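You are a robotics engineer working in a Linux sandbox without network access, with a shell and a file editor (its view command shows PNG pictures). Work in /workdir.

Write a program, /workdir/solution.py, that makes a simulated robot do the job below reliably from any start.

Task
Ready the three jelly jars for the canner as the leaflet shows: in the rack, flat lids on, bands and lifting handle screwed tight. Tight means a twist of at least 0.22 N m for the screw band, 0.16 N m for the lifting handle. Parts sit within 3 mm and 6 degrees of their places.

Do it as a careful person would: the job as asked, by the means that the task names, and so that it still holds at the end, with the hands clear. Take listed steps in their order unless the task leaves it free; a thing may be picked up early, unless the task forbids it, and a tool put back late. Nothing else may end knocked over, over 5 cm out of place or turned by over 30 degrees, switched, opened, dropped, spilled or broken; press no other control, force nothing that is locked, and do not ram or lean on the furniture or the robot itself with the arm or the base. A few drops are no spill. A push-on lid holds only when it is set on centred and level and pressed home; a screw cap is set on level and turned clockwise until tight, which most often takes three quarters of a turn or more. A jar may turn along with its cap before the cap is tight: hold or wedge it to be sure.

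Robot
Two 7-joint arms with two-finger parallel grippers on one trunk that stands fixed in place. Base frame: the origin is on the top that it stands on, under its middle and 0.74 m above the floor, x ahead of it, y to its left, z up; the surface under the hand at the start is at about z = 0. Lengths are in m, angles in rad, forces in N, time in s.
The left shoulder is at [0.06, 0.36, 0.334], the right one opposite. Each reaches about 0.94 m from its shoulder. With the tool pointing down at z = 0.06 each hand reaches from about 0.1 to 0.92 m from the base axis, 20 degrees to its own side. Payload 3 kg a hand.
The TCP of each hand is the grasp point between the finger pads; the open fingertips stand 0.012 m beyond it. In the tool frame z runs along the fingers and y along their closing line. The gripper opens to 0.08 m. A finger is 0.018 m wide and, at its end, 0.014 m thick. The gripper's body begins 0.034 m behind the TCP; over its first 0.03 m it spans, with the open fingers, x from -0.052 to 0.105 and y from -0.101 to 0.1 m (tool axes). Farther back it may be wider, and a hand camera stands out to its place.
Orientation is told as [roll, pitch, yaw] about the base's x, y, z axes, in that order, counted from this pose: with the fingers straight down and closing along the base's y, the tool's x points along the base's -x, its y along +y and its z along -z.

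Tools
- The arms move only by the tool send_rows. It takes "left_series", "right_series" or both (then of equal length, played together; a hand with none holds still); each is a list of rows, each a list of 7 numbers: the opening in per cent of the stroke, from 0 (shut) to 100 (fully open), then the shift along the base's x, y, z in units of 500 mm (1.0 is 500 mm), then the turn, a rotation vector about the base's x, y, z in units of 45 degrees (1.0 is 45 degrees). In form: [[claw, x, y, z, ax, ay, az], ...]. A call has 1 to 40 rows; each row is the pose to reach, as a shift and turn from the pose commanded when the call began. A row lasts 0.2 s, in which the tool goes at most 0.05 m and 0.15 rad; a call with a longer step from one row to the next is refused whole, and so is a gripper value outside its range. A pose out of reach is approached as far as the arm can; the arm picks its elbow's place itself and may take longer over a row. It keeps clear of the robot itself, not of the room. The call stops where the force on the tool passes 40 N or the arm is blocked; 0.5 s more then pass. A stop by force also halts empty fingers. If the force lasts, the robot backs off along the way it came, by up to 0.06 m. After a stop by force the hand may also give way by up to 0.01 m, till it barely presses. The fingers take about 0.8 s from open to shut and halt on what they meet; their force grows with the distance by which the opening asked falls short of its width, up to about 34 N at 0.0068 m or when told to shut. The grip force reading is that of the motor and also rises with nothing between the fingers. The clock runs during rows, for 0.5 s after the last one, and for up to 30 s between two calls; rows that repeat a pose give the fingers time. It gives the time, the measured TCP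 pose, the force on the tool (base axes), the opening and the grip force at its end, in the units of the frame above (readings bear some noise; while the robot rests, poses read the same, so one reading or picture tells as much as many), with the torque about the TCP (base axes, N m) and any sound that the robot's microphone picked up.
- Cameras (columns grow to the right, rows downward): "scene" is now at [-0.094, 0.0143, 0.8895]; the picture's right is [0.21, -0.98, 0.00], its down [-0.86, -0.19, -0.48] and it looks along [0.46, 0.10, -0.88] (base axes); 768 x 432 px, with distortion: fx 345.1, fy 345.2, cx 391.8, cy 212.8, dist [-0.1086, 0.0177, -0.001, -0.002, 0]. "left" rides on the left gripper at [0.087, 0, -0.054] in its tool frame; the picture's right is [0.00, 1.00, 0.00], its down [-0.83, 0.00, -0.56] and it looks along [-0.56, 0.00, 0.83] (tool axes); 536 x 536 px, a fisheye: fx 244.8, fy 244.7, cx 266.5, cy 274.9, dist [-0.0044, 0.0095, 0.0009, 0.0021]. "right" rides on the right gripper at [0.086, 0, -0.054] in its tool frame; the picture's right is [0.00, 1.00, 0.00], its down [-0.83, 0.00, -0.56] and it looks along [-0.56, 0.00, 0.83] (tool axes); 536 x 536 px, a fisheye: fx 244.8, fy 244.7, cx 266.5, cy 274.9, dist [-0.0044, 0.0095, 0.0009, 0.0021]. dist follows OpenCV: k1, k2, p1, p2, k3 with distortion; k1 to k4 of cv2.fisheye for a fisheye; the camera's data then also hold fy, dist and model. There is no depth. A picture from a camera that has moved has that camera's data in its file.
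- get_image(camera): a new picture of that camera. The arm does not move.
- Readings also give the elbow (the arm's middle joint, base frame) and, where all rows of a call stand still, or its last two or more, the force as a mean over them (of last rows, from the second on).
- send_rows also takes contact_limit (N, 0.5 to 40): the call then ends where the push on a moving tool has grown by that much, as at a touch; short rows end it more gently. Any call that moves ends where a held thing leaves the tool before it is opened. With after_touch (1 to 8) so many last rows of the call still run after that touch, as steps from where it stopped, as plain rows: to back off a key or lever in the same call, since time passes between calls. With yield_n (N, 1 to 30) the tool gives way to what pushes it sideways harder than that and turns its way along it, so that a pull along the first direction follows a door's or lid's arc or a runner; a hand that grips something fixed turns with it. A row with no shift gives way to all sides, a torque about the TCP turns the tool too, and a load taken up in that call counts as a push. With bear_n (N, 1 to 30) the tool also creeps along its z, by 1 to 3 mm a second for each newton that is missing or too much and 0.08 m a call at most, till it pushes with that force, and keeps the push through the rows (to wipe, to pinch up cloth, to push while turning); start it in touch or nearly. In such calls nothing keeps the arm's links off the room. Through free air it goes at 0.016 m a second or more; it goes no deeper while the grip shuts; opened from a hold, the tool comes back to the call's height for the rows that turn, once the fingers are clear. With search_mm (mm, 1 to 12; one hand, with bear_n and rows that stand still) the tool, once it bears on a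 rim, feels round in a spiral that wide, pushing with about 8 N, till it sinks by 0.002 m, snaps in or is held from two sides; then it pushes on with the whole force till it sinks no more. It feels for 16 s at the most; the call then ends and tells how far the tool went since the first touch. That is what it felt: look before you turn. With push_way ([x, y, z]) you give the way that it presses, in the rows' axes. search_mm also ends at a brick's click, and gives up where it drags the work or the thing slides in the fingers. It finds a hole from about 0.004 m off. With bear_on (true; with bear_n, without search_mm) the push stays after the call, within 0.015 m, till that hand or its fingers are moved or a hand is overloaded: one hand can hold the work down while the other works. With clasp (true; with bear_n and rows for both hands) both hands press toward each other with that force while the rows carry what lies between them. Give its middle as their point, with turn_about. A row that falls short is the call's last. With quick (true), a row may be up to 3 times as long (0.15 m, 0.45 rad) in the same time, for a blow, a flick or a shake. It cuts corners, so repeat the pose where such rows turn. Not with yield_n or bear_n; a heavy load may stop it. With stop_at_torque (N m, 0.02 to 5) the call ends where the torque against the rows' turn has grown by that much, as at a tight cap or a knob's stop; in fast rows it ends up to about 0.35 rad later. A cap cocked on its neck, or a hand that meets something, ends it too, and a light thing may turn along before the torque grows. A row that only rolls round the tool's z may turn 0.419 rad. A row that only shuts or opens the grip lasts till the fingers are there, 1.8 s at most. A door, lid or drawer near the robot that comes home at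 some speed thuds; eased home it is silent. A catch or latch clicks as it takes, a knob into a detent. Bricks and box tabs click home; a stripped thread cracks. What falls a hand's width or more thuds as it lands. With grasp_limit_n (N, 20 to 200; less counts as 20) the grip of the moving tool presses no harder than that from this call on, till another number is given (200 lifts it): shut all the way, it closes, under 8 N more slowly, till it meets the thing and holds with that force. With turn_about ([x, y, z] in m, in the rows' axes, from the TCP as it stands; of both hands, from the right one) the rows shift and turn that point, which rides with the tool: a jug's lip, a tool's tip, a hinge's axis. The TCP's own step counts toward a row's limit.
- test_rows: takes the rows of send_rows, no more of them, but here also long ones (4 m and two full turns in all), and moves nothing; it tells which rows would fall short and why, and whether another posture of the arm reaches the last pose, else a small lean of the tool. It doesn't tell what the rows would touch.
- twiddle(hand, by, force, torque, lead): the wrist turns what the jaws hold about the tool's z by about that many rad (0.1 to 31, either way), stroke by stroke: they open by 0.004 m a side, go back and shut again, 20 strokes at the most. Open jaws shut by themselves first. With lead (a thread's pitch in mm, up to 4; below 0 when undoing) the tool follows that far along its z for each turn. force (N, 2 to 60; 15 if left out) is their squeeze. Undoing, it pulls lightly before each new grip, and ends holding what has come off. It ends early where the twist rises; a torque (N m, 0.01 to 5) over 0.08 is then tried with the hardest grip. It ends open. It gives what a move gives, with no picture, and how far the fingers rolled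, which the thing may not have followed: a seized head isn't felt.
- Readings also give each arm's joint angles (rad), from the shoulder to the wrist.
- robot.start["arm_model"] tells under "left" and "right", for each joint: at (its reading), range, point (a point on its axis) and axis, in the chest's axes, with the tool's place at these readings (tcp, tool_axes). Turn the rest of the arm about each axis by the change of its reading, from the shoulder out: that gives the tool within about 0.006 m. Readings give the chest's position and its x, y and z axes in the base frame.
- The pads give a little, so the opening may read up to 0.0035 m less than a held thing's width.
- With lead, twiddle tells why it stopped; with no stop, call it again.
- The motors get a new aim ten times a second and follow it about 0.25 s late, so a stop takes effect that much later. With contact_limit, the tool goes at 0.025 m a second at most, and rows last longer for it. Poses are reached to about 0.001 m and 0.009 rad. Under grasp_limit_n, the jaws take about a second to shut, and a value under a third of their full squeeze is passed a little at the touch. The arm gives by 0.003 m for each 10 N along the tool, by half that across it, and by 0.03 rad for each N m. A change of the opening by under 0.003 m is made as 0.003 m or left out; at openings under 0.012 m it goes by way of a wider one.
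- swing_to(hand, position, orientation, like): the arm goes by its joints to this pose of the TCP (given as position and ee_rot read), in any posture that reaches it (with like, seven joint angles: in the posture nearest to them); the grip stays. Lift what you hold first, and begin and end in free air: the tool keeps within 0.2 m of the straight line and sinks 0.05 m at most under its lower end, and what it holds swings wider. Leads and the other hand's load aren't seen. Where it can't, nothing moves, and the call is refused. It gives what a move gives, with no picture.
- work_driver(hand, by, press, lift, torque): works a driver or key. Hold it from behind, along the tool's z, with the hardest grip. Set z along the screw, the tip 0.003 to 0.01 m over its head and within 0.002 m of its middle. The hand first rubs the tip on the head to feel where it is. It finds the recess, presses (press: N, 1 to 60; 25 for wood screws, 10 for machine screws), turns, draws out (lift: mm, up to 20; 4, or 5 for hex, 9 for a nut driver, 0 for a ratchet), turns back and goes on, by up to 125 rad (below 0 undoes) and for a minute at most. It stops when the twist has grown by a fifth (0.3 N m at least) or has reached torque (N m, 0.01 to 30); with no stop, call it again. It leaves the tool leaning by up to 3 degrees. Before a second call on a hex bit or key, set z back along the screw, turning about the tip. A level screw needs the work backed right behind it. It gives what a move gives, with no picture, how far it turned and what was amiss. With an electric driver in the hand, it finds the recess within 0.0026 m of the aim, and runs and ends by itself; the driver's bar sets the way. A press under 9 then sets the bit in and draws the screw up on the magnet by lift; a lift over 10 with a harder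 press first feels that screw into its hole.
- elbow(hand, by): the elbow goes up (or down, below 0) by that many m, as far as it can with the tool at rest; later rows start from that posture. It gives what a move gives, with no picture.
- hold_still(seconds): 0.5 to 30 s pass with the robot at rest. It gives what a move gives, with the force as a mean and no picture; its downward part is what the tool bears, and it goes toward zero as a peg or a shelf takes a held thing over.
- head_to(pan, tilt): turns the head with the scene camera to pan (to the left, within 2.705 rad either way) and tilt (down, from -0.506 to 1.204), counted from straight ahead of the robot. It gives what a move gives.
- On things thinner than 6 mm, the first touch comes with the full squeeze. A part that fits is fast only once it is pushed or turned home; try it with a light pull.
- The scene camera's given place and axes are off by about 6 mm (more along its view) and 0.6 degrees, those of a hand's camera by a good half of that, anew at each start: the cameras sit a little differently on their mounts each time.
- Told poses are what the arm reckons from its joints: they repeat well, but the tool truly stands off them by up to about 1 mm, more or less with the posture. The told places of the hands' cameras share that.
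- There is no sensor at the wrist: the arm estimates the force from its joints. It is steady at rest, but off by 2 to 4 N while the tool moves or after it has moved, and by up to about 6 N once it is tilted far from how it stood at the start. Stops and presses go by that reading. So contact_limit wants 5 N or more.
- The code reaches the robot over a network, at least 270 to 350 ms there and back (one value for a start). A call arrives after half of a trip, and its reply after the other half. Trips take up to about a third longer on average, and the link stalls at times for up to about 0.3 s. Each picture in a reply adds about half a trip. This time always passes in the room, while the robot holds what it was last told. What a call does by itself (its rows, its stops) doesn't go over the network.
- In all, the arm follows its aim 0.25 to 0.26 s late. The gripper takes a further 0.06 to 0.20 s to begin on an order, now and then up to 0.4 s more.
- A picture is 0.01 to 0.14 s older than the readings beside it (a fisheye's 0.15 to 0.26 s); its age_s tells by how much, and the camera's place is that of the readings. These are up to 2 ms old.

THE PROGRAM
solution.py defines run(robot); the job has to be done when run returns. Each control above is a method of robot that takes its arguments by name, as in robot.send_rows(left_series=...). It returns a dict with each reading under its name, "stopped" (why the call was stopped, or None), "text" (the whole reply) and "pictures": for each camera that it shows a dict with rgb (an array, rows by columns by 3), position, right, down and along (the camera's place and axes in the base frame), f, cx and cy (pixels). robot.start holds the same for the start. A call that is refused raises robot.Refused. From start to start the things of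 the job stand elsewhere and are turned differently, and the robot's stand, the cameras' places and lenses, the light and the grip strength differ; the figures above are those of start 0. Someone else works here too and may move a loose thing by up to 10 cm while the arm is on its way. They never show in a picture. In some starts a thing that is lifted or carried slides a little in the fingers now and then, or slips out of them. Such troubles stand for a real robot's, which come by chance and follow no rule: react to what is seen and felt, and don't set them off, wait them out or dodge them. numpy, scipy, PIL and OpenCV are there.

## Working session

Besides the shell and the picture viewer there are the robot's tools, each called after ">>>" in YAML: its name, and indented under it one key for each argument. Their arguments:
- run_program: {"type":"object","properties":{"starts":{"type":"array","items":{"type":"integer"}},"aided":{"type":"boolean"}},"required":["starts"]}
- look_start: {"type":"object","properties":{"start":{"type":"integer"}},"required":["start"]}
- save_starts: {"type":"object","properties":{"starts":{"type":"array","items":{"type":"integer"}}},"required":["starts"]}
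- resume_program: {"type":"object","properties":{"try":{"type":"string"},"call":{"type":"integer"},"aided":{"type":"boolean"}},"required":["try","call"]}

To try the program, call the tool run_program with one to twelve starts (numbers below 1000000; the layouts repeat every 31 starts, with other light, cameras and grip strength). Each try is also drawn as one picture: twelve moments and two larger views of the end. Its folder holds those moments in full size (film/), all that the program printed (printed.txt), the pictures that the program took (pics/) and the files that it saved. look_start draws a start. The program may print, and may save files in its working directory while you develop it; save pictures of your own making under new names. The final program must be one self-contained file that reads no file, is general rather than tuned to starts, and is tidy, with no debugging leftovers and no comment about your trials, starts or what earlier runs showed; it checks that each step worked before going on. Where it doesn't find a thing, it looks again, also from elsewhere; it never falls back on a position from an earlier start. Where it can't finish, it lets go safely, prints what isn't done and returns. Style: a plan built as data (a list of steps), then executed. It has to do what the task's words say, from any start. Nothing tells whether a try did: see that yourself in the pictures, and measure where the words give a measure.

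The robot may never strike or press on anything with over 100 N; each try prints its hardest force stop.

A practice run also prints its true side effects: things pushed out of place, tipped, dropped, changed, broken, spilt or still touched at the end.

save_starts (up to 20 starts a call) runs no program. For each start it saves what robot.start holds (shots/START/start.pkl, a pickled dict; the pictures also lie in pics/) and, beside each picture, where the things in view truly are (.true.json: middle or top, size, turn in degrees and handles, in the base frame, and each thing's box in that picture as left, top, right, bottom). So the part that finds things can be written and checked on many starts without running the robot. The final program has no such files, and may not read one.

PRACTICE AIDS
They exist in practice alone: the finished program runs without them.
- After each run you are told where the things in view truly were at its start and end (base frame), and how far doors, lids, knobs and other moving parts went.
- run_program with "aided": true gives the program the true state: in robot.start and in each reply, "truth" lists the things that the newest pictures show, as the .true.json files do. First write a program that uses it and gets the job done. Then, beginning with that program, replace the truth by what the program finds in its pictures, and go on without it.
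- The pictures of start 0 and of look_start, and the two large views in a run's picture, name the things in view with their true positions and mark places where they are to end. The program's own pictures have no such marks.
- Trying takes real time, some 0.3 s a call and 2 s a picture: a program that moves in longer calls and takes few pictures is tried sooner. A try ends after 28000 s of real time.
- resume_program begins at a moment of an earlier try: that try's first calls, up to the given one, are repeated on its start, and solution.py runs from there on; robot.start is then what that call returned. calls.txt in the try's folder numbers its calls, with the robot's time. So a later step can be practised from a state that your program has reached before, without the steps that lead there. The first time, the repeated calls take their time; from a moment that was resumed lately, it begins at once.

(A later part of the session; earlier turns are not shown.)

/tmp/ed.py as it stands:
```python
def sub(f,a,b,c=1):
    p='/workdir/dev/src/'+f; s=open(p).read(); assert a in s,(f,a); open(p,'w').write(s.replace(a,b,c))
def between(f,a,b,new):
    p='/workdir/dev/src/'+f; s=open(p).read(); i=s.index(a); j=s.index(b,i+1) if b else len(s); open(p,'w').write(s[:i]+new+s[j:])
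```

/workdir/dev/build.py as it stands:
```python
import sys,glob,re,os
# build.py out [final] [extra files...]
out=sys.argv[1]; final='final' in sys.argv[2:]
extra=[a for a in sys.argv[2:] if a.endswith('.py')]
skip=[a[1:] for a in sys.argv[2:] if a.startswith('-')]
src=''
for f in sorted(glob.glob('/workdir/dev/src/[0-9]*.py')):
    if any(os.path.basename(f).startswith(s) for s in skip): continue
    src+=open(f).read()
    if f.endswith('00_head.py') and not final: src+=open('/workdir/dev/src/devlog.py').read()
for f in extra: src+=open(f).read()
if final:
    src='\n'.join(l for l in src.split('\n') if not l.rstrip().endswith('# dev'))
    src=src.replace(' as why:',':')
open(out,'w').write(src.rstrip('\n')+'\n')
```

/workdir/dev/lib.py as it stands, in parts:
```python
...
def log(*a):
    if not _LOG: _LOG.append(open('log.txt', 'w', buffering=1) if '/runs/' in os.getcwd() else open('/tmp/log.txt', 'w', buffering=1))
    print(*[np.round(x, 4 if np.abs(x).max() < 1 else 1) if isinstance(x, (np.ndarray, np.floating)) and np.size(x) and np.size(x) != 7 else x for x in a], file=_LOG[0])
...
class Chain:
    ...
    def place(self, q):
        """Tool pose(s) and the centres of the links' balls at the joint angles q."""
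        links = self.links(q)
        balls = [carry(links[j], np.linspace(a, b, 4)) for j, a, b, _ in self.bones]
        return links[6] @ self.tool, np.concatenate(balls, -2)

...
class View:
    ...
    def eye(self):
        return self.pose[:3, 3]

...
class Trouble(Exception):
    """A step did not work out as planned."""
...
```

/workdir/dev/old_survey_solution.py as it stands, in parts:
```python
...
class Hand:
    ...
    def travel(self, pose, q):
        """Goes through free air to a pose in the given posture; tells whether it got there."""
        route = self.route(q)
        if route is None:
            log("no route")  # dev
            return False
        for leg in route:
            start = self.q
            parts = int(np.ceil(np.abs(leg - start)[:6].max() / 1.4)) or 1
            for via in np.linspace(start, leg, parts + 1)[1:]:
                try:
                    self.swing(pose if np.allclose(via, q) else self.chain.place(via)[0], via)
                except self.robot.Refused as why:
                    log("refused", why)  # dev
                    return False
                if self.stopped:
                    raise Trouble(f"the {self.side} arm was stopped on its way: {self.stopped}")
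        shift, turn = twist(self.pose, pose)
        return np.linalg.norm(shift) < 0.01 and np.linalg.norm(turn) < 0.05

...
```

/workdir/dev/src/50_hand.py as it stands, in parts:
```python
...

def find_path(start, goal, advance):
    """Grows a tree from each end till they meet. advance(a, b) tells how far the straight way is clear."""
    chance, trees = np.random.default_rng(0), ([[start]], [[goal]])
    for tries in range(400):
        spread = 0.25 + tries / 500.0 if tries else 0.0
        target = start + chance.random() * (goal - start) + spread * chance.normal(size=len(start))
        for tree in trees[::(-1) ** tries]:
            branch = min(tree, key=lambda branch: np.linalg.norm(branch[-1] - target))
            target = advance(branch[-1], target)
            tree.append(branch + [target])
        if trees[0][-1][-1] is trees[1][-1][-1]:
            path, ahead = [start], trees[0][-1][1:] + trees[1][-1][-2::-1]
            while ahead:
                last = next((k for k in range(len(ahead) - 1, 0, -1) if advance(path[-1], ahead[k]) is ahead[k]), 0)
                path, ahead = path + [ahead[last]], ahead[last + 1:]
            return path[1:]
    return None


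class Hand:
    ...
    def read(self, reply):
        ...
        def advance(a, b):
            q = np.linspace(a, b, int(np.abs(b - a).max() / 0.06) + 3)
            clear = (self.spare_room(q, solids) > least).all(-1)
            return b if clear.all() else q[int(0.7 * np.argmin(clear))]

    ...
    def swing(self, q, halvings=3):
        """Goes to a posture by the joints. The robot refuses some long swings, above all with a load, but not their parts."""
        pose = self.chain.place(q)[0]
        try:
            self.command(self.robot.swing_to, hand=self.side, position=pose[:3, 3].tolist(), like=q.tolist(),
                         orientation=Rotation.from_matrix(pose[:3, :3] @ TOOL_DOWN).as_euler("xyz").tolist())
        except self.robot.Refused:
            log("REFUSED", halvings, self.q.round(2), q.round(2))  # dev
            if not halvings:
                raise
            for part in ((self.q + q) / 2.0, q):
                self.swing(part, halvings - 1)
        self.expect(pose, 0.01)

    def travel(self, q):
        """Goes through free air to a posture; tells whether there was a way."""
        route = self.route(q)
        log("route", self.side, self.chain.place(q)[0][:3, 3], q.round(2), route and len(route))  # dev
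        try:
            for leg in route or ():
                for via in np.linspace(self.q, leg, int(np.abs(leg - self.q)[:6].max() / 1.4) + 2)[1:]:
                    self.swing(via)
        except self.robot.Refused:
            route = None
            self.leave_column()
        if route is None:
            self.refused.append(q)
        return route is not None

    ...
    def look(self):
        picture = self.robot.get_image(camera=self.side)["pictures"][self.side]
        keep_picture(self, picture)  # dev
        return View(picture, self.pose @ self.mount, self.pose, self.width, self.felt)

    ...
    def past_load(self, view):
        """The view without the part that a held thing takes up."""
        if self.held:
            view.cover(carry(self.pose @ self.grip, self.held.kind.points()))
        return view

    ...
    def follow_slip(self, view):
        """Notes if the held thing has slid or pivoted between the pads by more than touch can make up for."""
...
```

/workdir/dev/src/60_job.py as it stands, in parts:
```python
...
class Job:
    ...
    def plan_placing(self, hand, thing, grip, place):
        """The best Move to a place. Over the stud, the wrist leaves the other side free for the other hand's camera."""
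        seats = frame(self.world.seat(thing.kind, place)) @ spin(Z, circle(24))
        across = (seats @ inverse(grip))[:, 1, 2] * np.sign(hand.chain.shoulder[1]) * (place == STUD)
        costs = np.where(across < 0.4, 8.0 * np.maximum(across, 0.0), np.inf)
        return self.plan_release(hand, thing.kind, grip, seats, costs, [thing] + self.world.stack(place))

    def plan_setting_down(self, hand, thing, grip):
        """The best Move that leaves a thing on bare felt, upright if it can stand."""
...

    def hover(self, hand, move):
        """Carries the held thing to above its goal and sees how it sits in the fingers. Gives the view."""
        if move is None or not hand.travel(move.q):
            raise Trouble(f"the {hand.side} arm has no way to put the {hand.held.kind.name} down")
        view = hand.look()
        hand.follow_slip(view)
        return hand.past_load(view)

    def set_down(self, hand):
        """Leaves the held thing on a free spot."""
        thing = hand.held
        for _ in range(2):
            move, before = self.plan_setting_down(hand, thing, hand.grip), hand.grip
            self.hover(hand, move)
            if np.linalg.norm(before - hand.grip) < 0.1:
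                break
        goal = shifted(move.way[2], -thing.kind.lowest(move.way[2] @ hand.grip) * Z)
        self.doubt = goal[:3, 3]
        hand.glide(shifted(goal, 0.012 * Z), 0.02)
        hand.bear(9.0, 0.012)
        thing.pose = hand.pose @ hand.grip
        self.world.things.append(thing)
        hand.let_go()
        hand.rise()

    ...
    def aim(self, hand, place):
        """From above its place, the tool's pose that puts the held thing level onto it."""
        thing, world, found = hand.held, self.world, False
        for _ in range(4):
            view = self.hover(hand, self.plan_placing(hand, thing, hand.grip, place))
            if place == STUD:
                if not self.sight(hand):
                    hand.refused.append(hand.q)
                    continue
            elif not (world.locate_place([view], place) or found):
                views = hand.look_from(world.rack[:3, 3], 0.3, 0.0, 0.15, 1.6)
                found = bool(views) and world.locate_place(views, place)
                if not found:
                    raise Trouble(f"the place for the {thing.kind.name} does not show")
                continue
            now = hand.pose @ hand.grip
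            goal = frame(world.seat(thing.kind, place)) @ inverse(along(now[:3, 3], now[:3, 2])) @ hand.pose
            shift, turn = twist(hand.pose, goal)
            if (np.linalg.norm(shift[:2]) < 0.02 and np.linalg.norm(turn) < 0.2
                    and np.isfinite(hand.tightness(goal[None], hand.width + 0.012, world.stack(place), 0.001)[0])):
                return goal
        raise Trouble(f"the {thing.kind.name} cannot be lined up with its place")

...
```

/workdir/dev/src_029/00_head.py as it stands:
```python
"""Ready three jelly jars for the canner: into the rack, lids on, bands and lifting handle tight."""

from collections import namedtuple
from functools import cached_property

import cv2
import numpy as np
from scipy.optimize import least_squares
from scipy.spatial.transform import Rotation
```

```bash
cd /workdir; cat dev/src/36_things.py; cat dev/src/32_fit.py
```

```text
# --------------------------------------------------------------------------- the things and how they look

def leaning(tilt, count):
    """Axes that lean by tilt degrees, all round."""
    return list(ring(np.sin(np.radians(tilt)), np.cos(np.radians(tilt)), count))


class Area:
    """The part of the table that is searched: round a point, and not under the leaflet."""

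    def __init__(self, middle, radius, leaflet, rack):
        self.middle, self.radius, self.leaflet, self.rack = middle, radius, leaflet, rack

    def holds(self, points):
        local = np.abs(carry(inverse(self.leaflet), points))
        return ((np.linalg.norm((points - self.middle)[..., :2], axis=-1) < self.radius) & (points[..., 0] > 0.09)
                & ((local[..., 0] > LEAFLET.depth) | (local[..., 1] > LEAFLET.width)))

    def clear_of_rack(self, points):
        return (np.linalg.norm((points - self.rack[:3, 3])[..., :2], axis=-1) > RACK_RADIUS) | (points[..., 2] > 0.06)

    def sheet(self, height, step):
        return sheet(self.middle - self.radius - 0.04, self.middle + self.radius + 0.04, height, step)

    def peaks(self, score, points, count, apart, least):
        return peaks(score * self.holds(points), points, count, apart, least)


def grip_of(pitch, height):
    """The tool's pose on a thing: over its axis, leaned about the closing line."""
    return frame(np.multiply.outer(height, Z)) @ spin(Y, pitch) @ frame(axes=TOOL_DOWN)


# The height of a thing's middle when it is screwed home, the height above that at which it is gripped, the press (N)
# that keeps what is under it from turning along, the turn (rad) till it is home, and the further turn that tightens it.
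Thread = namedtuple("Thread", "home grip press turn beyond")


class Kind:
    """A turned part: its frame lies in its middle, with z toward the end that belongs on top."""

    name, count = "", 3
    parts = ()                # the cylinders that make it up: radius, bottom, top
    grips = ()                # heights of the grasp point above its middle, the best first
    spare_grips = ()          # more of them, good enough to move it to a better spot
    shorts = (0.0,)           # how far the grasp point may stay short of its axis, for the fingertips' sake
    pitches = (0, 0)          # the tool's lean (degrees) against its axis with which it can be put in place
    pitch_cost = 1.5
    rests = ()                # leans (degrees) with which it can be let go on the table, the best first
    seat = 0.0                # height of its middle as it is put in place
    way_in = 0.0              # how far above that it is still clear of everything
    play = 0.0                # how far off centre it may then be
    leeway = -0.007, 0.005    # how much lower or higher than planned the hand may end, as the thing may have slid in it
    search = 3.0              # how far (mm) it may feel round for its place
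    asides = (0.0,) * 3       # how far aside each attempt to put it in place aims, as it may have pivoted in the hand
    pecks = np.zeros((1, 3))  # the spots that each attempt tries, one after the other
    thread = None
    least_fit = 0.5
    contrast = None

    @property
    def bottom(self):
        return self.parts[0][1]

    @property
    def from_above(self):
        return grip_of(0.0, self.thread.grip)

    def solids(self, pose):
        return [Solid(pose @ frame((low + high) / 2.0 * Z), (radius, (high - low) / 2.0))
                for radius, low, high in self.parts]

    def points(self):
        return np.vstack([ring(radius, height, 12) for radius, low, high in self.parts
                          for height in np.linspace(low, high, int((high - low) / 0.02) + 2)])

    def width(self, tool):
        """What the fingers span with the tool at this pose in the thing's frame."""
        radius, low, high = min(self.parts, key=lambda part: max(part[1] - tool[2, 3], tool[2, 3] - part[2]))
        return high - low if abs(tool[2, 1]) > 0.7 else 2.0 * radius

    def holds(self, only_to_move):
        """The tool's poses on the thing in which the pads alone touch it, and a cost for each."""
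        heights = np.array(self.grips + (self.spare_grips if only_to_move else ()))
        pitches = np.arange(-176, 180, 8) if only_to_move else np.arange(self.pitches[0], self.pitches[1] + 1, 4)
        pitch, choice, short = grid(np.radians(pitches), np.arange(len(heights)), self.shorts).T
        tools = backed(grip_of(pitch, heights[choice.astype(int)]), short[:, None])
        costs = 4.0 * np.minimum(np.abs(pitch), 0.2) + self.pitch_cost * pitch ** 2 + 0.7 * choice + 2e4 * short ** 2
        fingers = carry(tools, np.array([hand_points(self.width(tool) + 0.004)[0] for tool in tools]))
        clear = clearance(fingers, self.solids(frame())) > 0.0015
        clear &= carry(inverse(tools), self.points())[..., 2].min(-1) > -0.031
        return tools[clear], costs[clear]

    def lowest(self, pose):
        return carry(pose, self.points())[..., 2].min(-1)

    def fit(self, views, poses, **options):
        return best_fit(views, self, poses, **options)

    def settle(self, views, pose, hiders):
        """A thing that nearly stands on the table, a board or a pedestal does so exactly, if that fits as well."""
        level = min((0.0, BOARD_TOP, PEDESTAL_TOP), key=lambda top: abs(pose[2, 3] + self.bottom - top))
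        tilt, off = np.degrees(tilt_of(pose)), abs(pose[2, 3] + self.bottom - level)
        if tilt > 16.0 or off > 0.007:
            return pose
        standing, score = fit(views, self, frame((*pose[:2, 3], level - self.bottom)), (0.004, 0.002, 0.0015), sliding, hiders)
        return standing if tilt < 12.0 and off < 0.005 or score > agreement(views, self, pose, hiders) - 0.06 else pose


class Jar(Kind):
    name = "jar"
    parts = ((0.027, -0.031, 0.016), (0.0225, 0.016, 0.031))
    grips, spare_grips, pitches, rests = (0.012, 0.006), (0.0,), (-16, 16), (0, 8, 15, 90)
    seat, way_in, play, asides = 0.034, 0.03, 0.012, (0.0, 0.003, -0.003)
    least_fit = 0.45
    jelly = ((0.0, -0.0275), (0.021, -0.0275), (0.024, -0.0245), (0.024, 0.0115), (0.0204, 0.018), (0.0204, 0.0235),
             (0.0, 0.0235))
    contrast = staticmethod(step_of((0.65, -1.0, 0.3), 0.12))

    def outline(self, eye):
        """The jelly through the glass and, seen from above, its brighter top inside the mouth."""
        body = silhouette(self.jelly, eye)
        slant = np.degrees(angle_between(eye, Z))
        if slant > 60.0:
            return body
        near = circle_edge(0.0201, 0.031)[0] @ unit(eye * (1.0, 1.0, 0.0)) / 0.0201
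        top = join(part_of(circle_edge(0.0204, 0.0235), near < 0.0), part_of(circle_edge(0.0201, 0.031), near > 0.35))
        return top if slant < 18.0 else join(top, part_of(body, body[0][:, 2] < 0.012))

    def guesses(self, views, area):
        points = np.array([area.sheet(height, 0.003) for height in (0.035, 0.06)])
        score = np.array([ring_mean(seen(views, "jelly", layer), 0.0, 0.024, 0.003) for layer in points])
        return [[along(spot * (1.0, 1.0, 0.85), axis) for axis in [Z] + leaning(25, 4) + leaning(90, 8)]
                for spot in area.peaks(score, points, 5, 0.045, 0.3)]

    def fit(self, views, poses, **options):
        """The jelly narrows toward the mouth; both ways round are tried."""
        found = best_fit(views, self, poses, **options)
        flipped = best_fit(views, self, [found[0] @ spin(X, np.pi, -0.002 * Z)], **options)
        log("     jar ways", found[1], flipped[1])  # dev
        return max(found, flipped, key=lambda f: f[1] + 0.08 * f[0][2, 2])


class Lid(Kind):
    name = "lid"
    parts = ((0.0245, -0.0025, 0.0025),)
    grips, spare_grips, pitches, rests = (0.0103,), (0.005, 0.0), (-8, 8), (0, 15, 30, 45)
    seat, way_in, play, leeway = 0.065, 0.008, 0.0024, (-0.007, 0.003)

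    @staticmethod
    def contrast(inner, outer):
        """Gold against anything else, or glare against something darker."""
        glare = ramp(inner[..., 1], 200.0, 245.0) * (inner - outer)[..., 1] / 50.0
        return np.maximum(step_of((0.15, 0.75, -1.6), 0.2)(inner, outer), glare)

    def outline(self, eye):
        return silhouette(((0.0, -0.0005), (0.0246, -0.0005), (0.0246, 0.002), (0.0, 0.002)), eye)

    def holds(self, only_to_move):
        """Where the hand has to lean over a lid that lies flat, the lower corners of the fingertips take it."""
        tools, costs = super().holds(only_to_move)
        pitch = np.radians([-32.0, -24.0, -16.0, 16.0, 24.0, 32.0])
        corners = grip_of(pitch, 0.0) @ frame(np.outer(np.sign(pitch), 0.0075 * X) - 0.0108 * Z)
        return np.vstack([tools, corners]), np.append(costs, 3.0 + 3.0 * np.abs(pitch))

    def guesses(self, views, area):
        points = np.array([area.sheet(height, 0.003) for height in (0.005, 0.017, 0.03, 0.048, 0.067)])
        gold = [seen(views, "gold", layer) for layer in points]
        score = np.array([ring_mean(g, 0.0, 0.023, 0.003) - 2.0 * ring_mean(g, 0.028, 0.04, 0.003) for g in gold])
        return [[along(spot, axis) for axis in [Z] + leaning(25, 4)] for spot in area.peaks(score, points, 5, 0.04, 0.2)]


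class Band(Kind):
    name = "band"
    parts = ((0.028, -0.0075, 0.0075),)
    grips, spare_grips, pitches, rests = (0.006, 0.009), (0.0,), (-8, 8), (0, 15, 30, 45, 90)
    seat, way_in, play, leeway, asides = 0.068, 0.015, 0.008, (-0.007, 0.004), (0.0, 0.002, -0.002)
    thread = Thread(home=0.062, grip=0.008, press=30.0, turn=7.9, beyond=0.45)
    least_fit = 0.55
    contrast = staticmethod(step_of((-0.3, 0.0, 1.0), 0.15))

    def outline(self, eye):
        return join(circle_edge(0.0274, 0.0068), circle_edge(0.0183, 0.0068, -1.0, 36))

    def guesses(self, views, area):
        points = np.array([area.sheet(height, 0.002) for height in (0.015, 0.027, 0.042, 0.058, 0.075)])
        grey = [seen(views, "grey", layer) for layer in points]
        score = np.array([ring_mean(g, 0.018, 0.027, 0.002) - 0.5 * ring_mean(g, 0.0, 0.012, 0.002)
                          - ring_mean(g, 0.033, 0.04, 0.002) for g in grey])
        return [[along(spot - 0.007 * axis, axis) for axis in [Z] + leaning(20, 6)]
                for spot in area.peaks(score, points, 6, 0.035, 0.15)]


class BandOnJar(Band):
    """Over the rack, a band's rim differs from what is behind it in little more than brightness."""

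    least_fit = 0.65

    @staticmethod
    def contrast(inner, outer):
        return np.maximum(Band.contrast(inner, outer), 0.7 * any_step(inner, outer))


class Handle(Kind):
    name, count = "handle", 1
    parts = ((0.0065, -0.06, 0.038), (0.017, 0.038, 0.06))
    grips, spare_grips, pitches, rests = (0.049,), (0.02, 0.0, -0.02, -0.04, -0.052), (-88, 8), (85,)
    shorts, pitch_cost = (0.0, 0.005, 0.008), 5.0
    seat, way_in, play, leeway = 0.076, 0.016, 0.01, (-0.0026, 0.005)
    search, pecks = 0.0, np.vstack([np.zeros(3), ring(0.0026, 0.0, 6)])
    thread = Thread(home=0.072, grip=0.05, press=18.0, turn=25.05, beyond=0.15)
    least_fit = 0.45
    shape = ((0.0, -0.06), (0.006, -0.06), (0.006, 0.038), (0.013, 0.0381), (0.0165, 0.042), (0.0165, 0.056),
             (0.013, 0.06), (0.0, 0.06))
    contrast = staticmethod(any_step)

    def outline(self, eye):
        return silhouette(self.shape, eye)

    def holds(self, only_to_move):
        """To draw it out of a corner, the fingertips may also span the knob's length, just above the tube."""
        tools, costs = super().holds(only_to_move)
        if not only_to_move:
            return tools, costs
        ends = backed(grip_of(np.pi / 2.0, self.grips[0]), 0.0205) @ spin(Z, np.radians([-90.0, 90.0]))
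        return np.vstack([tools, ends]), np.append(costs, (9.0, 9.0))

    def likeness(self, views, poses):
        """How much the colours at each pose are those of a dark knob on a lighter metal tube."""
        knob = carry(poses, np.vstack([ring(0.009, height, 8) for height in (0.044, 0.049, 0.054)]))
        tube = carry(poses, np.linspace(-0.055, 0.03, 10)[:, None] * Z)
        darker = seen(views, "light", tube).mean(-1) - seen(views, "light", knob).mean(-1)
        metal = 1.0 - seen(views, "felt", tube).mean(-1)
        return ramp(seen(views, "dark", knob).mean(-1), 0.4, 0.85) * ramp(metal, 0.2, 0.7) * ramp(darker, -0.1, 0.3)

    def guesses(self, views, area):
        found = []
        for height, axes in ((0.024, leaning(81, 90)), (0.088, leaning(85, 90)), (0.121, [Z])):
            points = area.sheet(height, 0.003)
            dark = seen(views, "dark", points)
            knobs = ring_mean(dark, 0.0, 0.013, 0.003) - 0.5 * ring_mean(dark, 0.024, 0.034, 0.003)
            for knob in area.peaks(knobs * area.clear_of_rack(points), points, 6 if height < 0.05 else 2, 0.025, 0.35):
                poses = np.array([along(knob - 0.049 * axis, axis) for axis in axes])
                tubes = [seen(views, "plain", carry(poses, np.linspace(-0.055, 0.03, 10)[:, None] * Z)
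                              + aside * np.cross(Z, axes)[:, None]).mean(-1) for aside in (0.0, -0.014, 0.014)]
                score = self.likeness(views, poses) * (0.3 + tubes[0] - 0.4 * (tubes[1] + tubes[2]))
                if score.max() > 0.05:
                    found.append([shifted(poses[np.argmax(score)], rise * Z) for rise in (0.0, -0.006, 0.006)])
        return found

    def fit(self, views, poses, **options):
        pose, score = best_fit(views, self, poses, **options)
        return pose, score * self.likeness(views, pose)


JAR, LID, BAND, HANDLE = KINDS = Jar(), Lid(), Band(), Handle()
LOOK_IN_PLACE = {JAR: JAR, LID: LID, BAND: BandOnJar(), HANDLE: HANDLE}


# --------------------------------------------------------------------------- fitting outlines

def circle_edge(radius, height, facing=1.0, count=48):
    """Points of a circle about z, with the way (out or in) in which the seen surface ends."""
    return ring(radius, height, count), ring(facing, 0.0, count)


def join(*edges):
    return tuple(np.vstack(part) for part in zip(*edges))


def part_of(edge, keep):
    return edge[0][keep], edge[1][keep]


def silhouette(profile, eye, spacing=0.003):
    """Outline of a turned shape (radius and height, from the bottom up) as seen from a point."""
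    profile = np.asarray(profile, float)
    start, end = profile[:-1], profile[1:]
    normal = unit((end - start)[:, ::-1] * (1.0, -1.0))
    cosine = (np.sum(normal * start, 1) - normal[:, 1] * eye[2]) / (normal[:, 0] * np.hypot(*eye[:2]) + 1e-12)
    limit = np.arccos(np.clip(cosine, -1.0, 1.0))
    share = lambda length: (np.arange(round(length / spacing)) + 0.5)[:, None] / max(round(length / spacing), 1)
    rows = []
    for k in range(len(start)):
        if abs(cosine[k]) < 1.0:
            a, b = np.r_[start[k], limit[k], normal[k]], np.r_[end[k], limit[k], normal[k]]
            rows.append(a + share(np.linalg.norm(b - a)) * (b - a))
        if k:
            a, b = np.r_[start[k], limit[k - 1], normal[k - 1]], np.r_[start[k], limit[k], normal[k]]
            rows.append(a + share(start[k, 0] * abs(limit[k] - limit[k - 1])) * (b - a))
    rows = np.vstack(rows)
    radius, height, angle, out, up = np.vstack([rows, rows * (1, 1, -1, 1, 1)]).T
    way = np.stack([np.cos(angle + np.arctan2(eye[1], eye[0])), np.sin(angle + np.arctan2(eye[1], eye[0])), 0 * angle], -1)
    points, rough = way * radius[:, None] + height[:, None] * Z, way * out[:, None] + up[:, None] * Z
    sight, around = unit(eye - points), np.cross(Z, way)
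    across = np.cross(around, sight)
    on_face = np.abs(np.sum(rough * sight, 1)) < 1e-6
    normals = unit(np.where(on_face[:, None], rough, across * np.sign(np.sum(across * rough, 1))[:, None]))
    ray = points[:, None] + sight[:, None] * np.linspace(-0.05, 0.05, 26)[:, None]
    inside = np.hypot(ray[..., 0], ray[..., 1]) < np.interp(ray[..., 2], profile[:, 1], profile[:, 0]) - 0.0005
    return points[~inside.any(1)], normals[~inside.any(1)]


def hidden(points, eye, solids):
    """Which points lie behind one of the solids."""
    if not len(points):
        return np.zeros(0, bool)
    depth = np.linspace(0.0, 1.0, 25)[1:, None] ** 2
    return clearance(points[:, None] + (eye - points)[:, None] * depth, solids, most=0.002) < 0.0


def free_motions(pose, shifts=(X, Y, Z), turns=None):
    """The small motions that a fit may use, about the pose's own origin; it may tip unless told otherwise."""
    turns = pose[:3, :2].T if turns is None else turns
    return np.array([[*way, 0, 0, 0] for way in shifts] + [[0, 0, 0, *(25.0 * np.asarray(way))] for way in turns], float)


def sliding(pose):
    return free_motions(pose, (X, Y), ())


def tipping(pose):
    return free_motions(pose, (X, Y))


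def moved(pose, change):
    return frame(pose[:3, 3] + change[:3], nudge(change)[:3, :3] @ pose[:3, :3])


def find_edges(view, shape, pose, reach, hiders):
    """For the outline points that a view shows: points, pixels, pixel normals, offsets to edges, strengths."""
    points, normals = shape.outline(carry(inverse(pose), [view.eye])[0])
    points, normals = carry(pose, points), normals @ pose[:3, :3].T
    keep = (sample(view.free, view.project(points)) > 0.5) & ~hidden(points, view.eye, hiders)
    points, normals = points[keep], normals[keep]
    pixels = view.project(points)
    across = unit(view.project(points + 1e-4 * normals) - pixels)
    span = max(reach * view.focal[0] / np.linalg.norm(pose[:3, 3] - view.eye), 1.5)
    offsets = np.arange(-np.ceil(span) - 1.5, np.ceil(span) + 2.0, 0.5)
    line = sample(view.rgb, pixels[:, None] + offsets[:, None] * across[:, None])
    strength, offsets = shape.contrast(line[:, :-4], line[:, 4:]), offsets[2:-2]
    crest = (strength[:, 1:-1] >= strength[:, :-2]) & (strength[:, 1:-1] > strength[:, 2:])
    worth = np.maximum(strength[:, 1:-1], 0.0) ** 0.5 * crest * np.exp(-0.7 * (offsets[1:-1] / span) ** 2)
    rows, best = np.arange(len(points)), np.argmax(worth, 1) + 1
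    before, top, after = (strength[rows, best + k] for k in (-1, 0, 1))
    fine = np.clip(0.25 * (before - after) / np.minimum(before - 2.0 * top + after, -1e-9), -0.25, 0.25)
    return points, pixels, across, offsets[best] + fine, np.clip(top, 0.0, 1.0) * (worth[rows, best - 1] > 0.0)


def fit(views, shape, pose, reaches=(0.008, 0.005, 0.003, 0.002, 0.0015), motions=free_motions, hiders=()):
    """Moves a shape onto the edges in the views. Gives its pose and the share of its outline that fits."""
    for reach in reaches:
        ways, slopes, offsets, weights = motions(pose), [], [], []
        for view in views:
            points, pixels, across, offset, strength = find_edges(view, shape, pose, reach, hiders)
            steps = ways[:, None, :3] + np.cross(ways[:, None, 3:], points - pose[:3, 3])
            slopes.append(np.sum((view.project(points + 1e-5 * steps) - pixels) * across, -1).T / 1e-5)
            offsets.append(offset)
            weights.append(strength)
        slopes, offsets, weights = np.vstack(slopes), np.concatenate(offsets), np.concatenate(weights)
        change = np.zeros(len(ways))
        for slack in 250.0 * reach * np.array([3.0, 2.0, 1.5, 1.2, 1.2]):
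            weight = weights / (1.0 + ((offsets - slopes @ change) / max(slack, 0.6)) ** 2)
            normal = (slopes.T * weight) @ slopes + np.eye(len(ways)) / 0.002 ** 2
            change = np.linalg.solve(normal, (slopes.T * weight) @ offsets)
        pose = moved(pose, change @ ways)
    return pose, agreement(views, shape, pose, hiders)


def agreement(views, shape, pose, hiders=()):
    """The share of a shape's outline that lies on edges, which glare may swell; low where little of it shows."""
    total, count = 0.0, 0
    for view in views:
        offsets, strengths = find_edges(view, shape, pose, 0.0015, hiders)[3:]
        total += max(strengths @ np.exp(-0.5 * ((offsets - swell) / 0.9) ** 2) for swell in (0.0, 0.5, 1.0))
        count += len(offsets)
    return total / max(count, 25)


def best_fit(views, shape, poses, keep=3, **options):
    """The best fit from several first guesses."""
    rough = sorted((fit(views, shape, pose, (0.009, 0.006, 0.004), **options) for pose in poses), key=lambda f: -f[1])
    return max((fit(views, shape, pose, (0.004, 0.003, 0.002, 0.0015), **options) for pose, _ in rough[:keep]),
               key=lambda f: f[1])


def slide_onto(views, shape, pose, hiders=()):
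    """Fits a shape that can only have slid sideways, from farther off if it doesn't fit well nearby."""
    near = fit(views, shape, pose, (0.005, 0.003, 0.002, 0.0015), sliding, hiders)
    if near[1] > 0.7:
        return near
    wide = best_fit(views, shape, shifted(pose, ring(0.007, 0.0, 6)), motions=sliding, hiders=hiders)
    return wide if wide[1] > near[1] + 0.08 else near


def step_of(weights, full, floor=12.0):
    """Contrast: how far a mix of red, green and blue falls from inside to outside, against the brightness."""
    return lambda inner, outer: (inner - outer) @ np.float32(weights) / (full * ((inner + outer).mean(-1) / 2.0 + floor))


def any_step(inner, outer):
    """Contrast of any change in brightness or, counting more, in colour."""
    change = np.log((inner + 8.0) / (outer + 8.0))
    light = change.mean(-1)
    return np.sqrt(np.minimum(light ** 2, 0.05 + 0.1 * light ** 2) + 8.0 * np.var(change, -1)) / 0.2
```

```bash
cd /workdir; cat dev/fake.py; cat dev/dry.sh; cat dev/lg.sh; cat dev/src/20_arm.py; ls runs | tail -30
```

```text
"""kinematic stand-in for the robot with perception stubs, for dry runs of the planner"""
import sys,time; sys.path.insert(0,'/workdir/dev')
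from common import *
import lib as S
from lib import *
class Fake:
    class Refused(Exception): pass
    def __init__(s,n):
        s.start=start(n); s.start['truth']=None; s.r=dict(s.start); s.r['text']=''; s.n=0; s.job=None
        s.C={h:Chain(s.start['arm_model'][h],np.array(s.start['chest position'])) for h in('left','right')}
    def put(s,h,T,q,dt,stopped=None):
        s.r=dict(s.r); s.r[h+'_position']=T[:3,3].tolist(); s.r[h+'_ee_rot']=Rotation.from_matrix(T[:3,:3]@TOOL_DOWN).as_euler('xyz').tolist(); s.r[h+'_joint angles']=list(q); s.n+=1; S._T['n']=0
        s.r['clock']+=dt+.9; s.r['stopped']=stopped; return s.r
    def swing_to(s,hand,position,orientation,like):
        dt=1+1.2*np.abs(np.array(like)-s.r[hand+'_joint angles']).max()
        return s.put(hand,frame(position,Rotation.from_euler('xyz',orientation).as_matrix()@TOOL_DOWN),like,dt)
    def send_rows(s,**k):
        h='left' if 'left_series' in k else 'right'; q=np.array(s.r[h+'_joint angles']); stopped=None
        T=T0=frame(s.r[h+'_position'],Rotation.from_euler('xyz',s.r[h+'_ee_rot']).as_matrix()@TOOL_DOWN)
        R=np.array(k[h+'_series']); assert 1<=len(R)<=40,len(R)
        for r in R:
            T1=frame(T0[:3,3]+r[1:4]*.5,Rotation.from_rotvec(r[4:]*np.pi/4).as_matrix()@T0[:3,:3])
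            if 'bear_n' in k and r[6]: T1[2,3]+=r[6]*np.pi/4*(0.00076 if s.cur.kind is BAND else 0.00016)
            q1=s.C[h].follow(q,T1)
            if q1 is None or s.C[h].margin(q1)<0: S.log('FAKE no ik'); print('no ik'); break
            q,T=q1,T1
            if 'stop_at_torque' in k:
                th=s.cur; 
                if s.job.world.turned[th.place]-r[6]*np.pi/4>th.kind.thread.turn: stopped='the torque grew'; break
        s.r[h+'_grip_width']=r[0]*0.0008 if r[0]>0 else s.w
        return s.put(h,T,q,.2*len(R),stopped)
def pose_of(t,kind,rng):
    tl=np.radians(t['tilt']); a=rng.uniform(0,6.28)
    if kind is HANDLE: a=np.radians(t['yaw'])+np.pi/2
    return along(np.array(t['centre']),[np.sin(tl)*np.cos(a),np.sin(tl)*np.sin(a),np.cos(tl)])
def dry(n):
    f=Fake(n); T=truth(n); rng=np.random.default_rng(n)
    g=lambda nm:[t for t in T if t['name'].endswith(nm)]
    def survey(job):
        w=job.world; lp=lambda t,d:level_pose(*t['centre'][:2],np.radians(t['yaw']+d))
        w.rack=lp(g('rack')[0],RACKYAW); w.far=w.rack[0,3]+0.38; w.left=w.rack[1,3]+.61
        w.leaflet=lp(g('leaflet')[0],90); w.boards={LID_BOARD:lp(g('lid board')[0],90)}
        if g('jar board'): w.boards[JAR_BOARD]=lp(g('jar board')[0],90)
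        if w.things: raise Trouble('second survey')
        for kind in KINDS:
            for t in g(kind.name):
                p=pose_of(t,kind,rng)
                if t['tilt'] and kind is not HANDLE:
                    P=[pose_of(t,kind,rng) for _ in range(60)]
                    p=max(P,key=lambda p:-abs(clearance(carry(p,kind.points()),w.ground()[1:])-0.0))
                if t['tilt'] and kind is HANDLE:
                    tl=np.radians(t['tilt']); V=[View(f.start['pictures']['scene'])]
                    P=[along(np.array(t['centre']),[np.sin(tl)*np.cos(a),np.sin(tl)*np.sin(a),np.cos(tl)]) for a in np.radians(t['yaw']+np.array([270,90] if n!=1 else [90]))]
                    p=max(P,key=lambda p:HANDLE.likeness(V,shifted(p,grid((-.008,0,.008),(-.008,0,.008),(0,)))).max())
                if ONLY and kind is not HANDLE:
                    k=len([x for x in w.things if x.kind is kind]); th=Thing(kind,frame((*carry(w.rack,CUPS)[k,:2],kind.thread.home if kind.thread else kind.seat)),[],1); th.place=k; w.tight[k]=True; w.things.append(th); continue
                w.things.append(Thing(kind,p,[],1))
        for lid in g('lid'): w.pedestals.append(Solid(frame(np.array(lid['centre']) * (1.0, 1.0, 0.0)), (0.017, PEDESTAL_TOP - 0.001)))
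        job.overviews=[View(f.start['pictures']['scene'])]
    Job.survey=survey; Job.look_again=lambda s,m:None
    import types; Hand.look=lambda s:types.SimpleNamespace(eye=(s.pose@s.mount)[:3,3])
    def sight(s,hand):
        hid=hand.chain.solids(hand.q)+s.world.standing(); V=hand.other.look_at_other(hid); hand.other.park(); r=s.world.rack[:3,3]; tube=carry(hand.pose@hand.grip,np.linspace(-0.06,0.03,7)[:,None]*Z)
        print("SIGHT",n,hand.side,S.describe(hand.grip),"wrist az %.0f"%np.degrees(np.arctan2(-hand.pose[1,2],-hand.pose[0,2])),[(int(np.degrees(np.arctan2(*(v.eye-r)[1::-1]))),int(np.degrees(np.arctan2(v.eye[2]-.08,np.linalg.norm((v.eye-r)[:2])))),int(100*np.linalg.norm(v.eye-r-.08*Z)),int(hidden(tube,v.eye,hid).sum())) for v in V]); sd=[unit((v.eye-r)*(1,1,0)) for v in V]; return max((np.cross(a,b)[2] for a in sd for b in sd),default=0)>0.45
    Job.sight=sight
    Hand.follow_slip=Hand.past_load=Hand.press=lambda s,v:True
    World.refine=lambda *a:None; World.locate_stack=World.still_placed=World.locate_rack=World.review_rack=lambda *a:True
    def shut(s,kind,height): f.w=kind.width(height); _shut(s,kind,height)
    Hand.shut_on=shut
    Hand.bear=lambda s,force,gap=0,**k: s.glide(shifted(s.pose,-gap*Z),0.0016)
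    def gtt(s,hand,thing): f.cur=thing; return _gtt(s,hand,thing)
    Job.close_on=gtt
    f.job=job=Job(f)
    plan=[st for st in PLAN if st.kind is HANDLE or st.place<len(g('jar'))]
    un=job.carry_out(plan)
    return f,[u.words for u in un]+[sum(1 for l in open(S._LOG[0].name) if l.startswith('PLAN'))]
_hover,_shut,_gtt=Job.hover,Hand.shut_on,Job.close_on
RACKYAW=90
import os; ONLY=os.environ.get('ONLY')
if __name__=='__main__':
    import os; os.chdir('/tmp')
    for n in map(int,sys.argv[1:]):
        t=time.time(); S._LOG[:]=[open(f'/tmp/dry{n}.txt','w',buffering=1)]; f,un=dry(n); print(n,'calls',f.n,'clock',round(f.r['clock']),'cpu',round(time.time()-t,1),un,flush=True)
#!/bin/bash
export OMP_NUM_THREADS=1 OPENBLAS_NUM_THREADS=1
cd /workdir; python3 dev/build.py dev/lib.py
echo "$@" | tr ' ' '\n' | xargs -P2 -I{} sh -c 'timeout 500 python3 dev/fake.py {} 2>&1 | uniq -c | tail -6 | cut -c1-170'
#!/bin/bash
# lg.sh run from to [width] : compact log
sed -n "$2,$3p" /workdir/runs/$1/log.txt | grep -v "option\|jar ways\| picture \|screwing" | sed 's/; the commanded pose is now the measured one//; s/ (the readings are from after the stop)//; s/, /,/g; s/  */ /g; s/\([^0-9]\)0\./\1./g' | cut -c1-${4:-200}
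# --------------------------------------------------------------------------- the arm's model

def turn_between(axis, a, b):
    """Angle about a unit axis that takes the vector(s) a to b."""
    return np.arctan2(np.cross(a, b) @ axis, np.sum(a * b, -1) - (a @ axis) * (b @ axis))


def two_turns(outer, inner, a, b):
    """Both angle pairs about two square axes, inner first, that take a to b (nan where none does)."""
    on_outer, on_inner = b @ outer, a @ inner
    rest = np.sum(a * a, -1) - on_outer ** 2 - on_inner ** 2
    side = np.sqrt(np.where(rest >= 0.0, rest, np.nan)) * np.array([[1.0], [-1.0]])
    middle = on_outer[:, None] * outer + on_inner[:, None] * inner + side[..., None] * np.cross(outer, inner)
    return turn_between(outer, middle, b).ravel(), turn_between(inner, a, middle).ravel()


def hand_points(opening):
    """Points on the fingers and on the gripper's body with its camera (tool frame), and a margin for each."""
    fingers = [(x, side * (opening / 2.0 + out), z)
               for z, thick in ((0.012, 0.014), (0.0, 0.015), (-0.012, 0.02), (-0.024, 0.027))
               for x in (-0.009, 0.0, 0.009) for out in (0.0, thick) for side in (-1.0, 1.0)]
    across = np.linspace(-0.1, 0.1, 11)
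    body = np.vstack([grid((-0.028, 0.0, 0.028), across, (-0.036,)), grid((-0.031, 0.031), across, (-0.065, -0.1)),
                      grid((-0.051,), (-0.025, 0.0, 0.025), (-0.048, -0.07, -0.095)),
                      grid((0.055, 0.08, 0.103), (-0.018, 0.0, 0.018), (-0.036, -0.08))])
    return np.vstack([fingers, body]), np.repeat([0.0, 0.004], [len(fingers), len(body)])


class Chain:
    """Kinematics of one arm, with balls that cover its links."""

    def __init__(self, model, chest):
        axis, point = unit(model["axis"]), np.array(model["point"]) + chest
        tool = frame(np.array(model["tcp"]) + chest, Rotation.from_matrix(np.transpose(model["tool_axes"])).as_matrix())
        for j in range(6, -1, -1):
            back = spin(axis[j], -model["at"][j], point[j])
            axis[j + 1:], point[j + 1:], tool = axis[j + 1:] @ back[:3, :3].T, carry(back, point[j + 1:]), back @ tool
        self.axis, self.point, self.tool = axis, point, tool
        self.low, self.high = np.array(model["range"]).T
        self.shoulder, upper, elbow, self.wrist = point[0], point[2], point[3], point[5]
        fore = self.wrist + axis[4] * ((elbow - self.wrist) @ axis[4])
        flange, palm = carry(tool, [(0.0, 0.0, -0.27), (0.0, 0.0, -0.12)])
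        self.bones = [(2, (self.shoulder + upper) / 2.0, upper, 0.065),
                      (3, elbow - 0.06 * axis[3], elbow + 0.06 * axis[3], 0.065),
                      (4, fore + 0.15 * (self.wrist - fore), fore + 0.75 * (self.wrist - fore), 0.065),
                      (4, self.wrist - 0.07 * axis[5], self.wrist + 0.07 * axis[5], 0.055),
                      (6, flange, palm, 0.047)]
        self.radii = np.repeat([bone[3] for bone in self.bones], 4)

    def links(self, q):
        poses = [spin(self.axis[0], q[..., 0], self.point[0])]
        for j in range(1, 7):
            poses.append(poses[-1] @ spin(self.axis[j], q[..., j], self.point[j]))
        return poses

    def place(self, q):
        """Tool pose(s) and the centres of the links' balls at the joint angles q."""
        links = self.links(q)
        balls = [carry(links[j], np.linspace(a, b, 4)) for j, a, b, _ in self.bones]
        return links[6] @ self.tool, np.concatenate(balls, -2)

    def column(self):
        """The fixed foot and the shoulder."""
        foot = self.shoulder * (1.0, 1.0, 0.0)
        return [block(foot + (-0.15, -0.09, 0.0), foot + (0.0, 0.09, 0.13)),
                Solid(frame(foot), (0.07, 0.2)),
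                capsule(foot + 0.26 * Z, self.shoulder, 0.1)]

    def solids(self, q):
        """The whole arm as an obstacle."""
        tool, balls = self.place(q)
        limbs = [capsule(balls[4 * i], balls[4 * i + 3], bone[3]) for i, bone in enumerate(self.bones)]
        hand = [Solid(tool @ frame((0.0, 0.0, -0.068)), (0.032, 0.102, 0.035)),
                Solid(tool @ frame((0.0, 0.0, -0.011)), (0.012, 0.067, 0.024)),
                Solid(tool @ frame((0.026, 0.0, -0.065)), (0.08, 0.025, 0.032))]
        return self.column() + limbs + hand

    def margin(self, q):
        return np.minimum(q - self.low, self.high - q).min(-1)

    def slopes(self, q):
        """Tool pose(s), and how the tool shifts and turns with each joint."""
        links = np.stack(self.links(q), -3)
        tool, turned = links[..., 6, :, :] @ self.tool, links[..., :3, :3]
        axes, pivots = (turned @ self.axis[..., None])[..., 0], (turned @ self.point[..., None])[..., 0]
        levers = tool[..., None, :3, 3] - pivots - links[..., :3, 3]
        return tool, np.swapaxes(np.concatenate([np.cross(axes, levers), axes], -1), -1, -2)

    def agility(self, q):
        """Near zero in postures from which the tool cannot move every way."""
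        return np.linalg.svd(self.slopes(q)[1], compute_uv=False)[..., -1]

    def follow(self, q, pose):
        """The posture in which rows leave the arm at a nearby pose, moving its joints least; None if out of reach."""
        start = q
        for _ in range(6):
            tool, slopes = self.slopes(q)
            miss = np.concatenate(twist(tool, pose))
            if np.linalg.norm(miss) < 0.001:
                return q if np.linalg.norm(q - start) < 0.8 else None
            q = q + np.linalg.pinv(slopes, 0.005) @ miss
        return None

    def postures(self, poses, last=None):
        """All postures that reach the poses, for a set of angles of the last joint: (pose index, q)."""
        axis, point = self.axis, self.point
        if last is None:
            last = np.linspace(self.low[6] + 0.12, self.high[6] - 0.12, 48)
        last = np.broadcast_to(last, (len(poses), np.shape(last)[-1]))
        index, q7 = np.repeat(np.arange(len(poses)), last.shape[1]), last.ravel()
        sixth = (poses @ inverse(self.tool))[index] @ spin(axis[6], -q7, point[6])
        shoulder = carry(inverse(sixth), [self.shoulder])[:, 0] - self.wrist
        upper, fore = self.shoulder - point[3], self.wrist - point[3]
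        cosine = (upper @ upper + fore @ fore - np.sum(shoulder ** 2, -1)) / (
            2.0 * np.linalg.norm(upper) * np.linalg.norm(fore))
        q4 = turn_between(axis[3], fore, upper) - np.arccos(np.where(np.abs(cosine) < 1.0, cosine, np.nan))
        q4 = np.mod(q4, 2.0 * np.pi)
        keep = (q4 > self.low[3]) & (q4 < self.high[3])
        index, q4, q7, sixth, shoulder = index[keep], q4[keep], q7[keep], sixth[keep], shoulder[keep]
        bent = carry(spin(axis[3], -q4, point[3]), [self.shoulder])[:, 0] - self.wrist
        q5, q6 = two_turns(axis[4], axis[5], shoulder, bent)
        index, q4, q7, sixth = np.tile(index, 2), np.tile(q4, 2), np.tile(q7, 2), np.tile(sixth, (2, 1, 1))
        third = (sixth @ spin(axis[5], -q6) @ spin(axis[4], -q5) @ spin(axis[3], -q4))[:, :3, :3]
        q1, q2 = two_turns(axis[0], axis[1], np.tile(axis[2], (len(third), 1)), third @ axis[2])
        rest = (spin(axis[1], -q2) @ spin(axis[0], -q1))[:, :3, :3] @ np.tile(third, (2, 1, 1))
        q3 = turn_between(axis[2], axis[1], rest @ axis[1])
        q = np.stack([q1, q2, q3, *(np.tile(v, 2) for v in (q4, q5, q6, q7))], -1)
        keep = self.margin(q) > 0.0
        return np.tile(index, 2)[keep], q[keep]


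022_start0
023_start0
023_start1
023_start18
023_start24
023_start4
023_start9
024_start1
025_start1
026_start4
027_start4
028_start1
029_start33
029_start34
029_start35
029_start36
029_start38
029_start40
029_start41
029_start45
029_start49
029_start60
030_start33
030_start35
030_start36
030_start38
030_start41
030_start45
030_start49
030_start60
```

```bash
cd /workdir; cp -r dev/src dev/src_030; cat > /tmp/e1.py <<'EOF'
exec(open('/tmp/ed.py').read())
sub('50_hand.py','''def find_path(start, goal, advance):''','''def pulled_taut(path, advance):
    """The same way without the corners that it can skip, and the others drawn in joint by joint while it stays clear."""
    path, ahead = path[:1], path[1:]
    while ahead:
        last = next((k for k in range(len(ahead) - 1, 0, -1) if advance(path[-1], ahead[k]) is ahead[k]), 0)
        path, ahead = path + [ahead[last]], ahead[last + 1:]
    for share in (0.7, 0.5, 0.3):
        for k in range(1, len(path) - 1):
            for joint in np.eye(len(path[k])):
                pull = share * joint * ((path[k - 1] + path[k + 1]) / 2.0 - path[k])
                via = path[k] + pull
                if np.abs(pull).max() > 0.05 and all(advance(end, via) is via for end in (path[k - 1], path[k + 1])):
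                    path[k] = via
    return path


def find_path(start, goal, advance):''')
between('50_hand.py','''            path, ahead = [start], trees[0][-1][1:]''','''    return None


class Hand''','''            return pulled_taut(trees[0][-1] + trees[1][-1][-2::-1], advance)[1:]
''')
sub('50_hand.py','''        except self.robot.Refused:
            log("REFUSED", halvings, self.q.round(2), q.round(2))  # dev''','''        except self.robot.Refused as why:
            log("REFUSED", halvings, self.q.round(2), q.round(2), why)  # dev''')
between('60_job.py','''    def hover(self, hand, move):''','''    def set_down(self, hand):''','''    def hover(self, hand, planner):
        """Carries the held thing to above its goal and sees how it sits in the fingers. Gives the Move and the view."""
        for _ in range(3):
            move = planner()
            if move and hand.travel(move.q):
                view = hand.look()
                hand.follow_slip(view)
                return move, hand.past_load(view)
        raise Trouble(f"the {hand.side} arm has no way to put the {hand.held.kind.name} down")

''')
sub('60_job.py','''            move, before = self.plan_setting_down(hand, thing, hand.grip), hand.grip
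            self.hover(hand, move)
''','''            before = hand.grip
            move = self.hover(hand, lambda: self.plan_setting_down(hand, thing, before))[0]
''')
sub('60_job.py','''            view = self.hover(hand, self.plan_placing(hand, thing, hand.grip, place))''','''            view = self.hover(hand, lambda: self.plan_placing(hand, thing, hand.grip, place))[1]''')
sub('50_hand.py','''        log("route", self.side, self.chain.place(q)[0][:3, 3], q.round(2), route and len(route))  # dev''','''        log("route", self.side, self.chain.place(q)[0][:3, 3], q.round(2), route and len(route), "held" if self.held else "free", route and "top %.2f" % max(self.chain.place(np.linspace(a, b, 9))[0][:, 2, 3].max() for a, b in zip([self.q] + route, route)))  # dev''')
EOF
python3 /tmp/e1.py; time dev/dry.sh 2 3 4 5 9 18; grep -h "^route" /tmp/dry{2,3,4,5,9,18}.txt | grep held | awk '{print $(NF-3), $NF}' | sort | uniq -c | sort -k3 | tail -20
```

```text
      1 SIGHT 2 left (45.4 0.0 18.4 p-68.0 r0.0) wrist az 60 [(-60, 25, 26, 0), (-135, 40, 25, 0), (-165, 25, 25, 0)]
      1 2 calls 288 clock 611 cpu 49.3 [12]
      1 SIGHT 3 left (38.6 0.0 35.2 p-52.0 r0.0) wrist az 15 [(-165, 40, 26, 0), (-90, 40, 32, 0), (-60, 25, 31, 0)]
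      1 3 calls 278 clock 585 cpu 109.8 [12]
      1 SIGHT 4 left (34.0 0.0 35.2 p-44.0 r0.0) wrist az 30 [(-135, 40, 25, 0), (-74, 25, 31, 0), (-179, 40, 26, 0)]
      1 4 calls 328 clock 696 cpu 132.8 [21]
      1 SIGHT 5 left (26.0 0.0 46.6 p-32.0 r0.0) wrist az 45 [(-59, 25, 32, 0), (-179, 40, 32, 0), (-104, 25, 26, 0)]
      1 5 calls 290 clock 608 cpu 88.0 [14]
      1 SIGHT 9 left (44.0 0.0 29.5 p-64.0 r0.0) wrist az 45 [(-60, 25, 32, 0), (-135, 55, 26, 0), (179, 40, 31, 0)]
      1 9 calls 282 clock 594 cpu 64.5 [13]
      1 SIGHT 18 left (45.4 0.0 18.4 p-68.0 r0.0) wrist az 60 [(-60, 25, 25, 0), (-135, 55, 26, 1), (179, 25, 25, 0)]
      1 18 calls 304 clock 631 cpu 72.9 [16]
      1 1 0.11
     16 1 0.13
      2 3 0.14
      5 2 0.14
     32 1 0.14
      1 1 0.15
      4 2 0.15
      1 2 0.17
      1 2 0.18
      1 3 0.18
      1 1 0.19
      1 2 0.19
      1 1 0.20
      1 2 0.20
      1 2 0.21
      1 2 0.22
      1 5 0.22
      1 2 0.26
real	4m33.734s
user	8m5.402s
sys	0m2.799s
```

```bash
cd /workdir; python3 dev/build.py solution.py; python3 -c "import ast;ast.parse(open('solution.py').read())"; wc -l solution.py
```

```text
2243 solution.py
```

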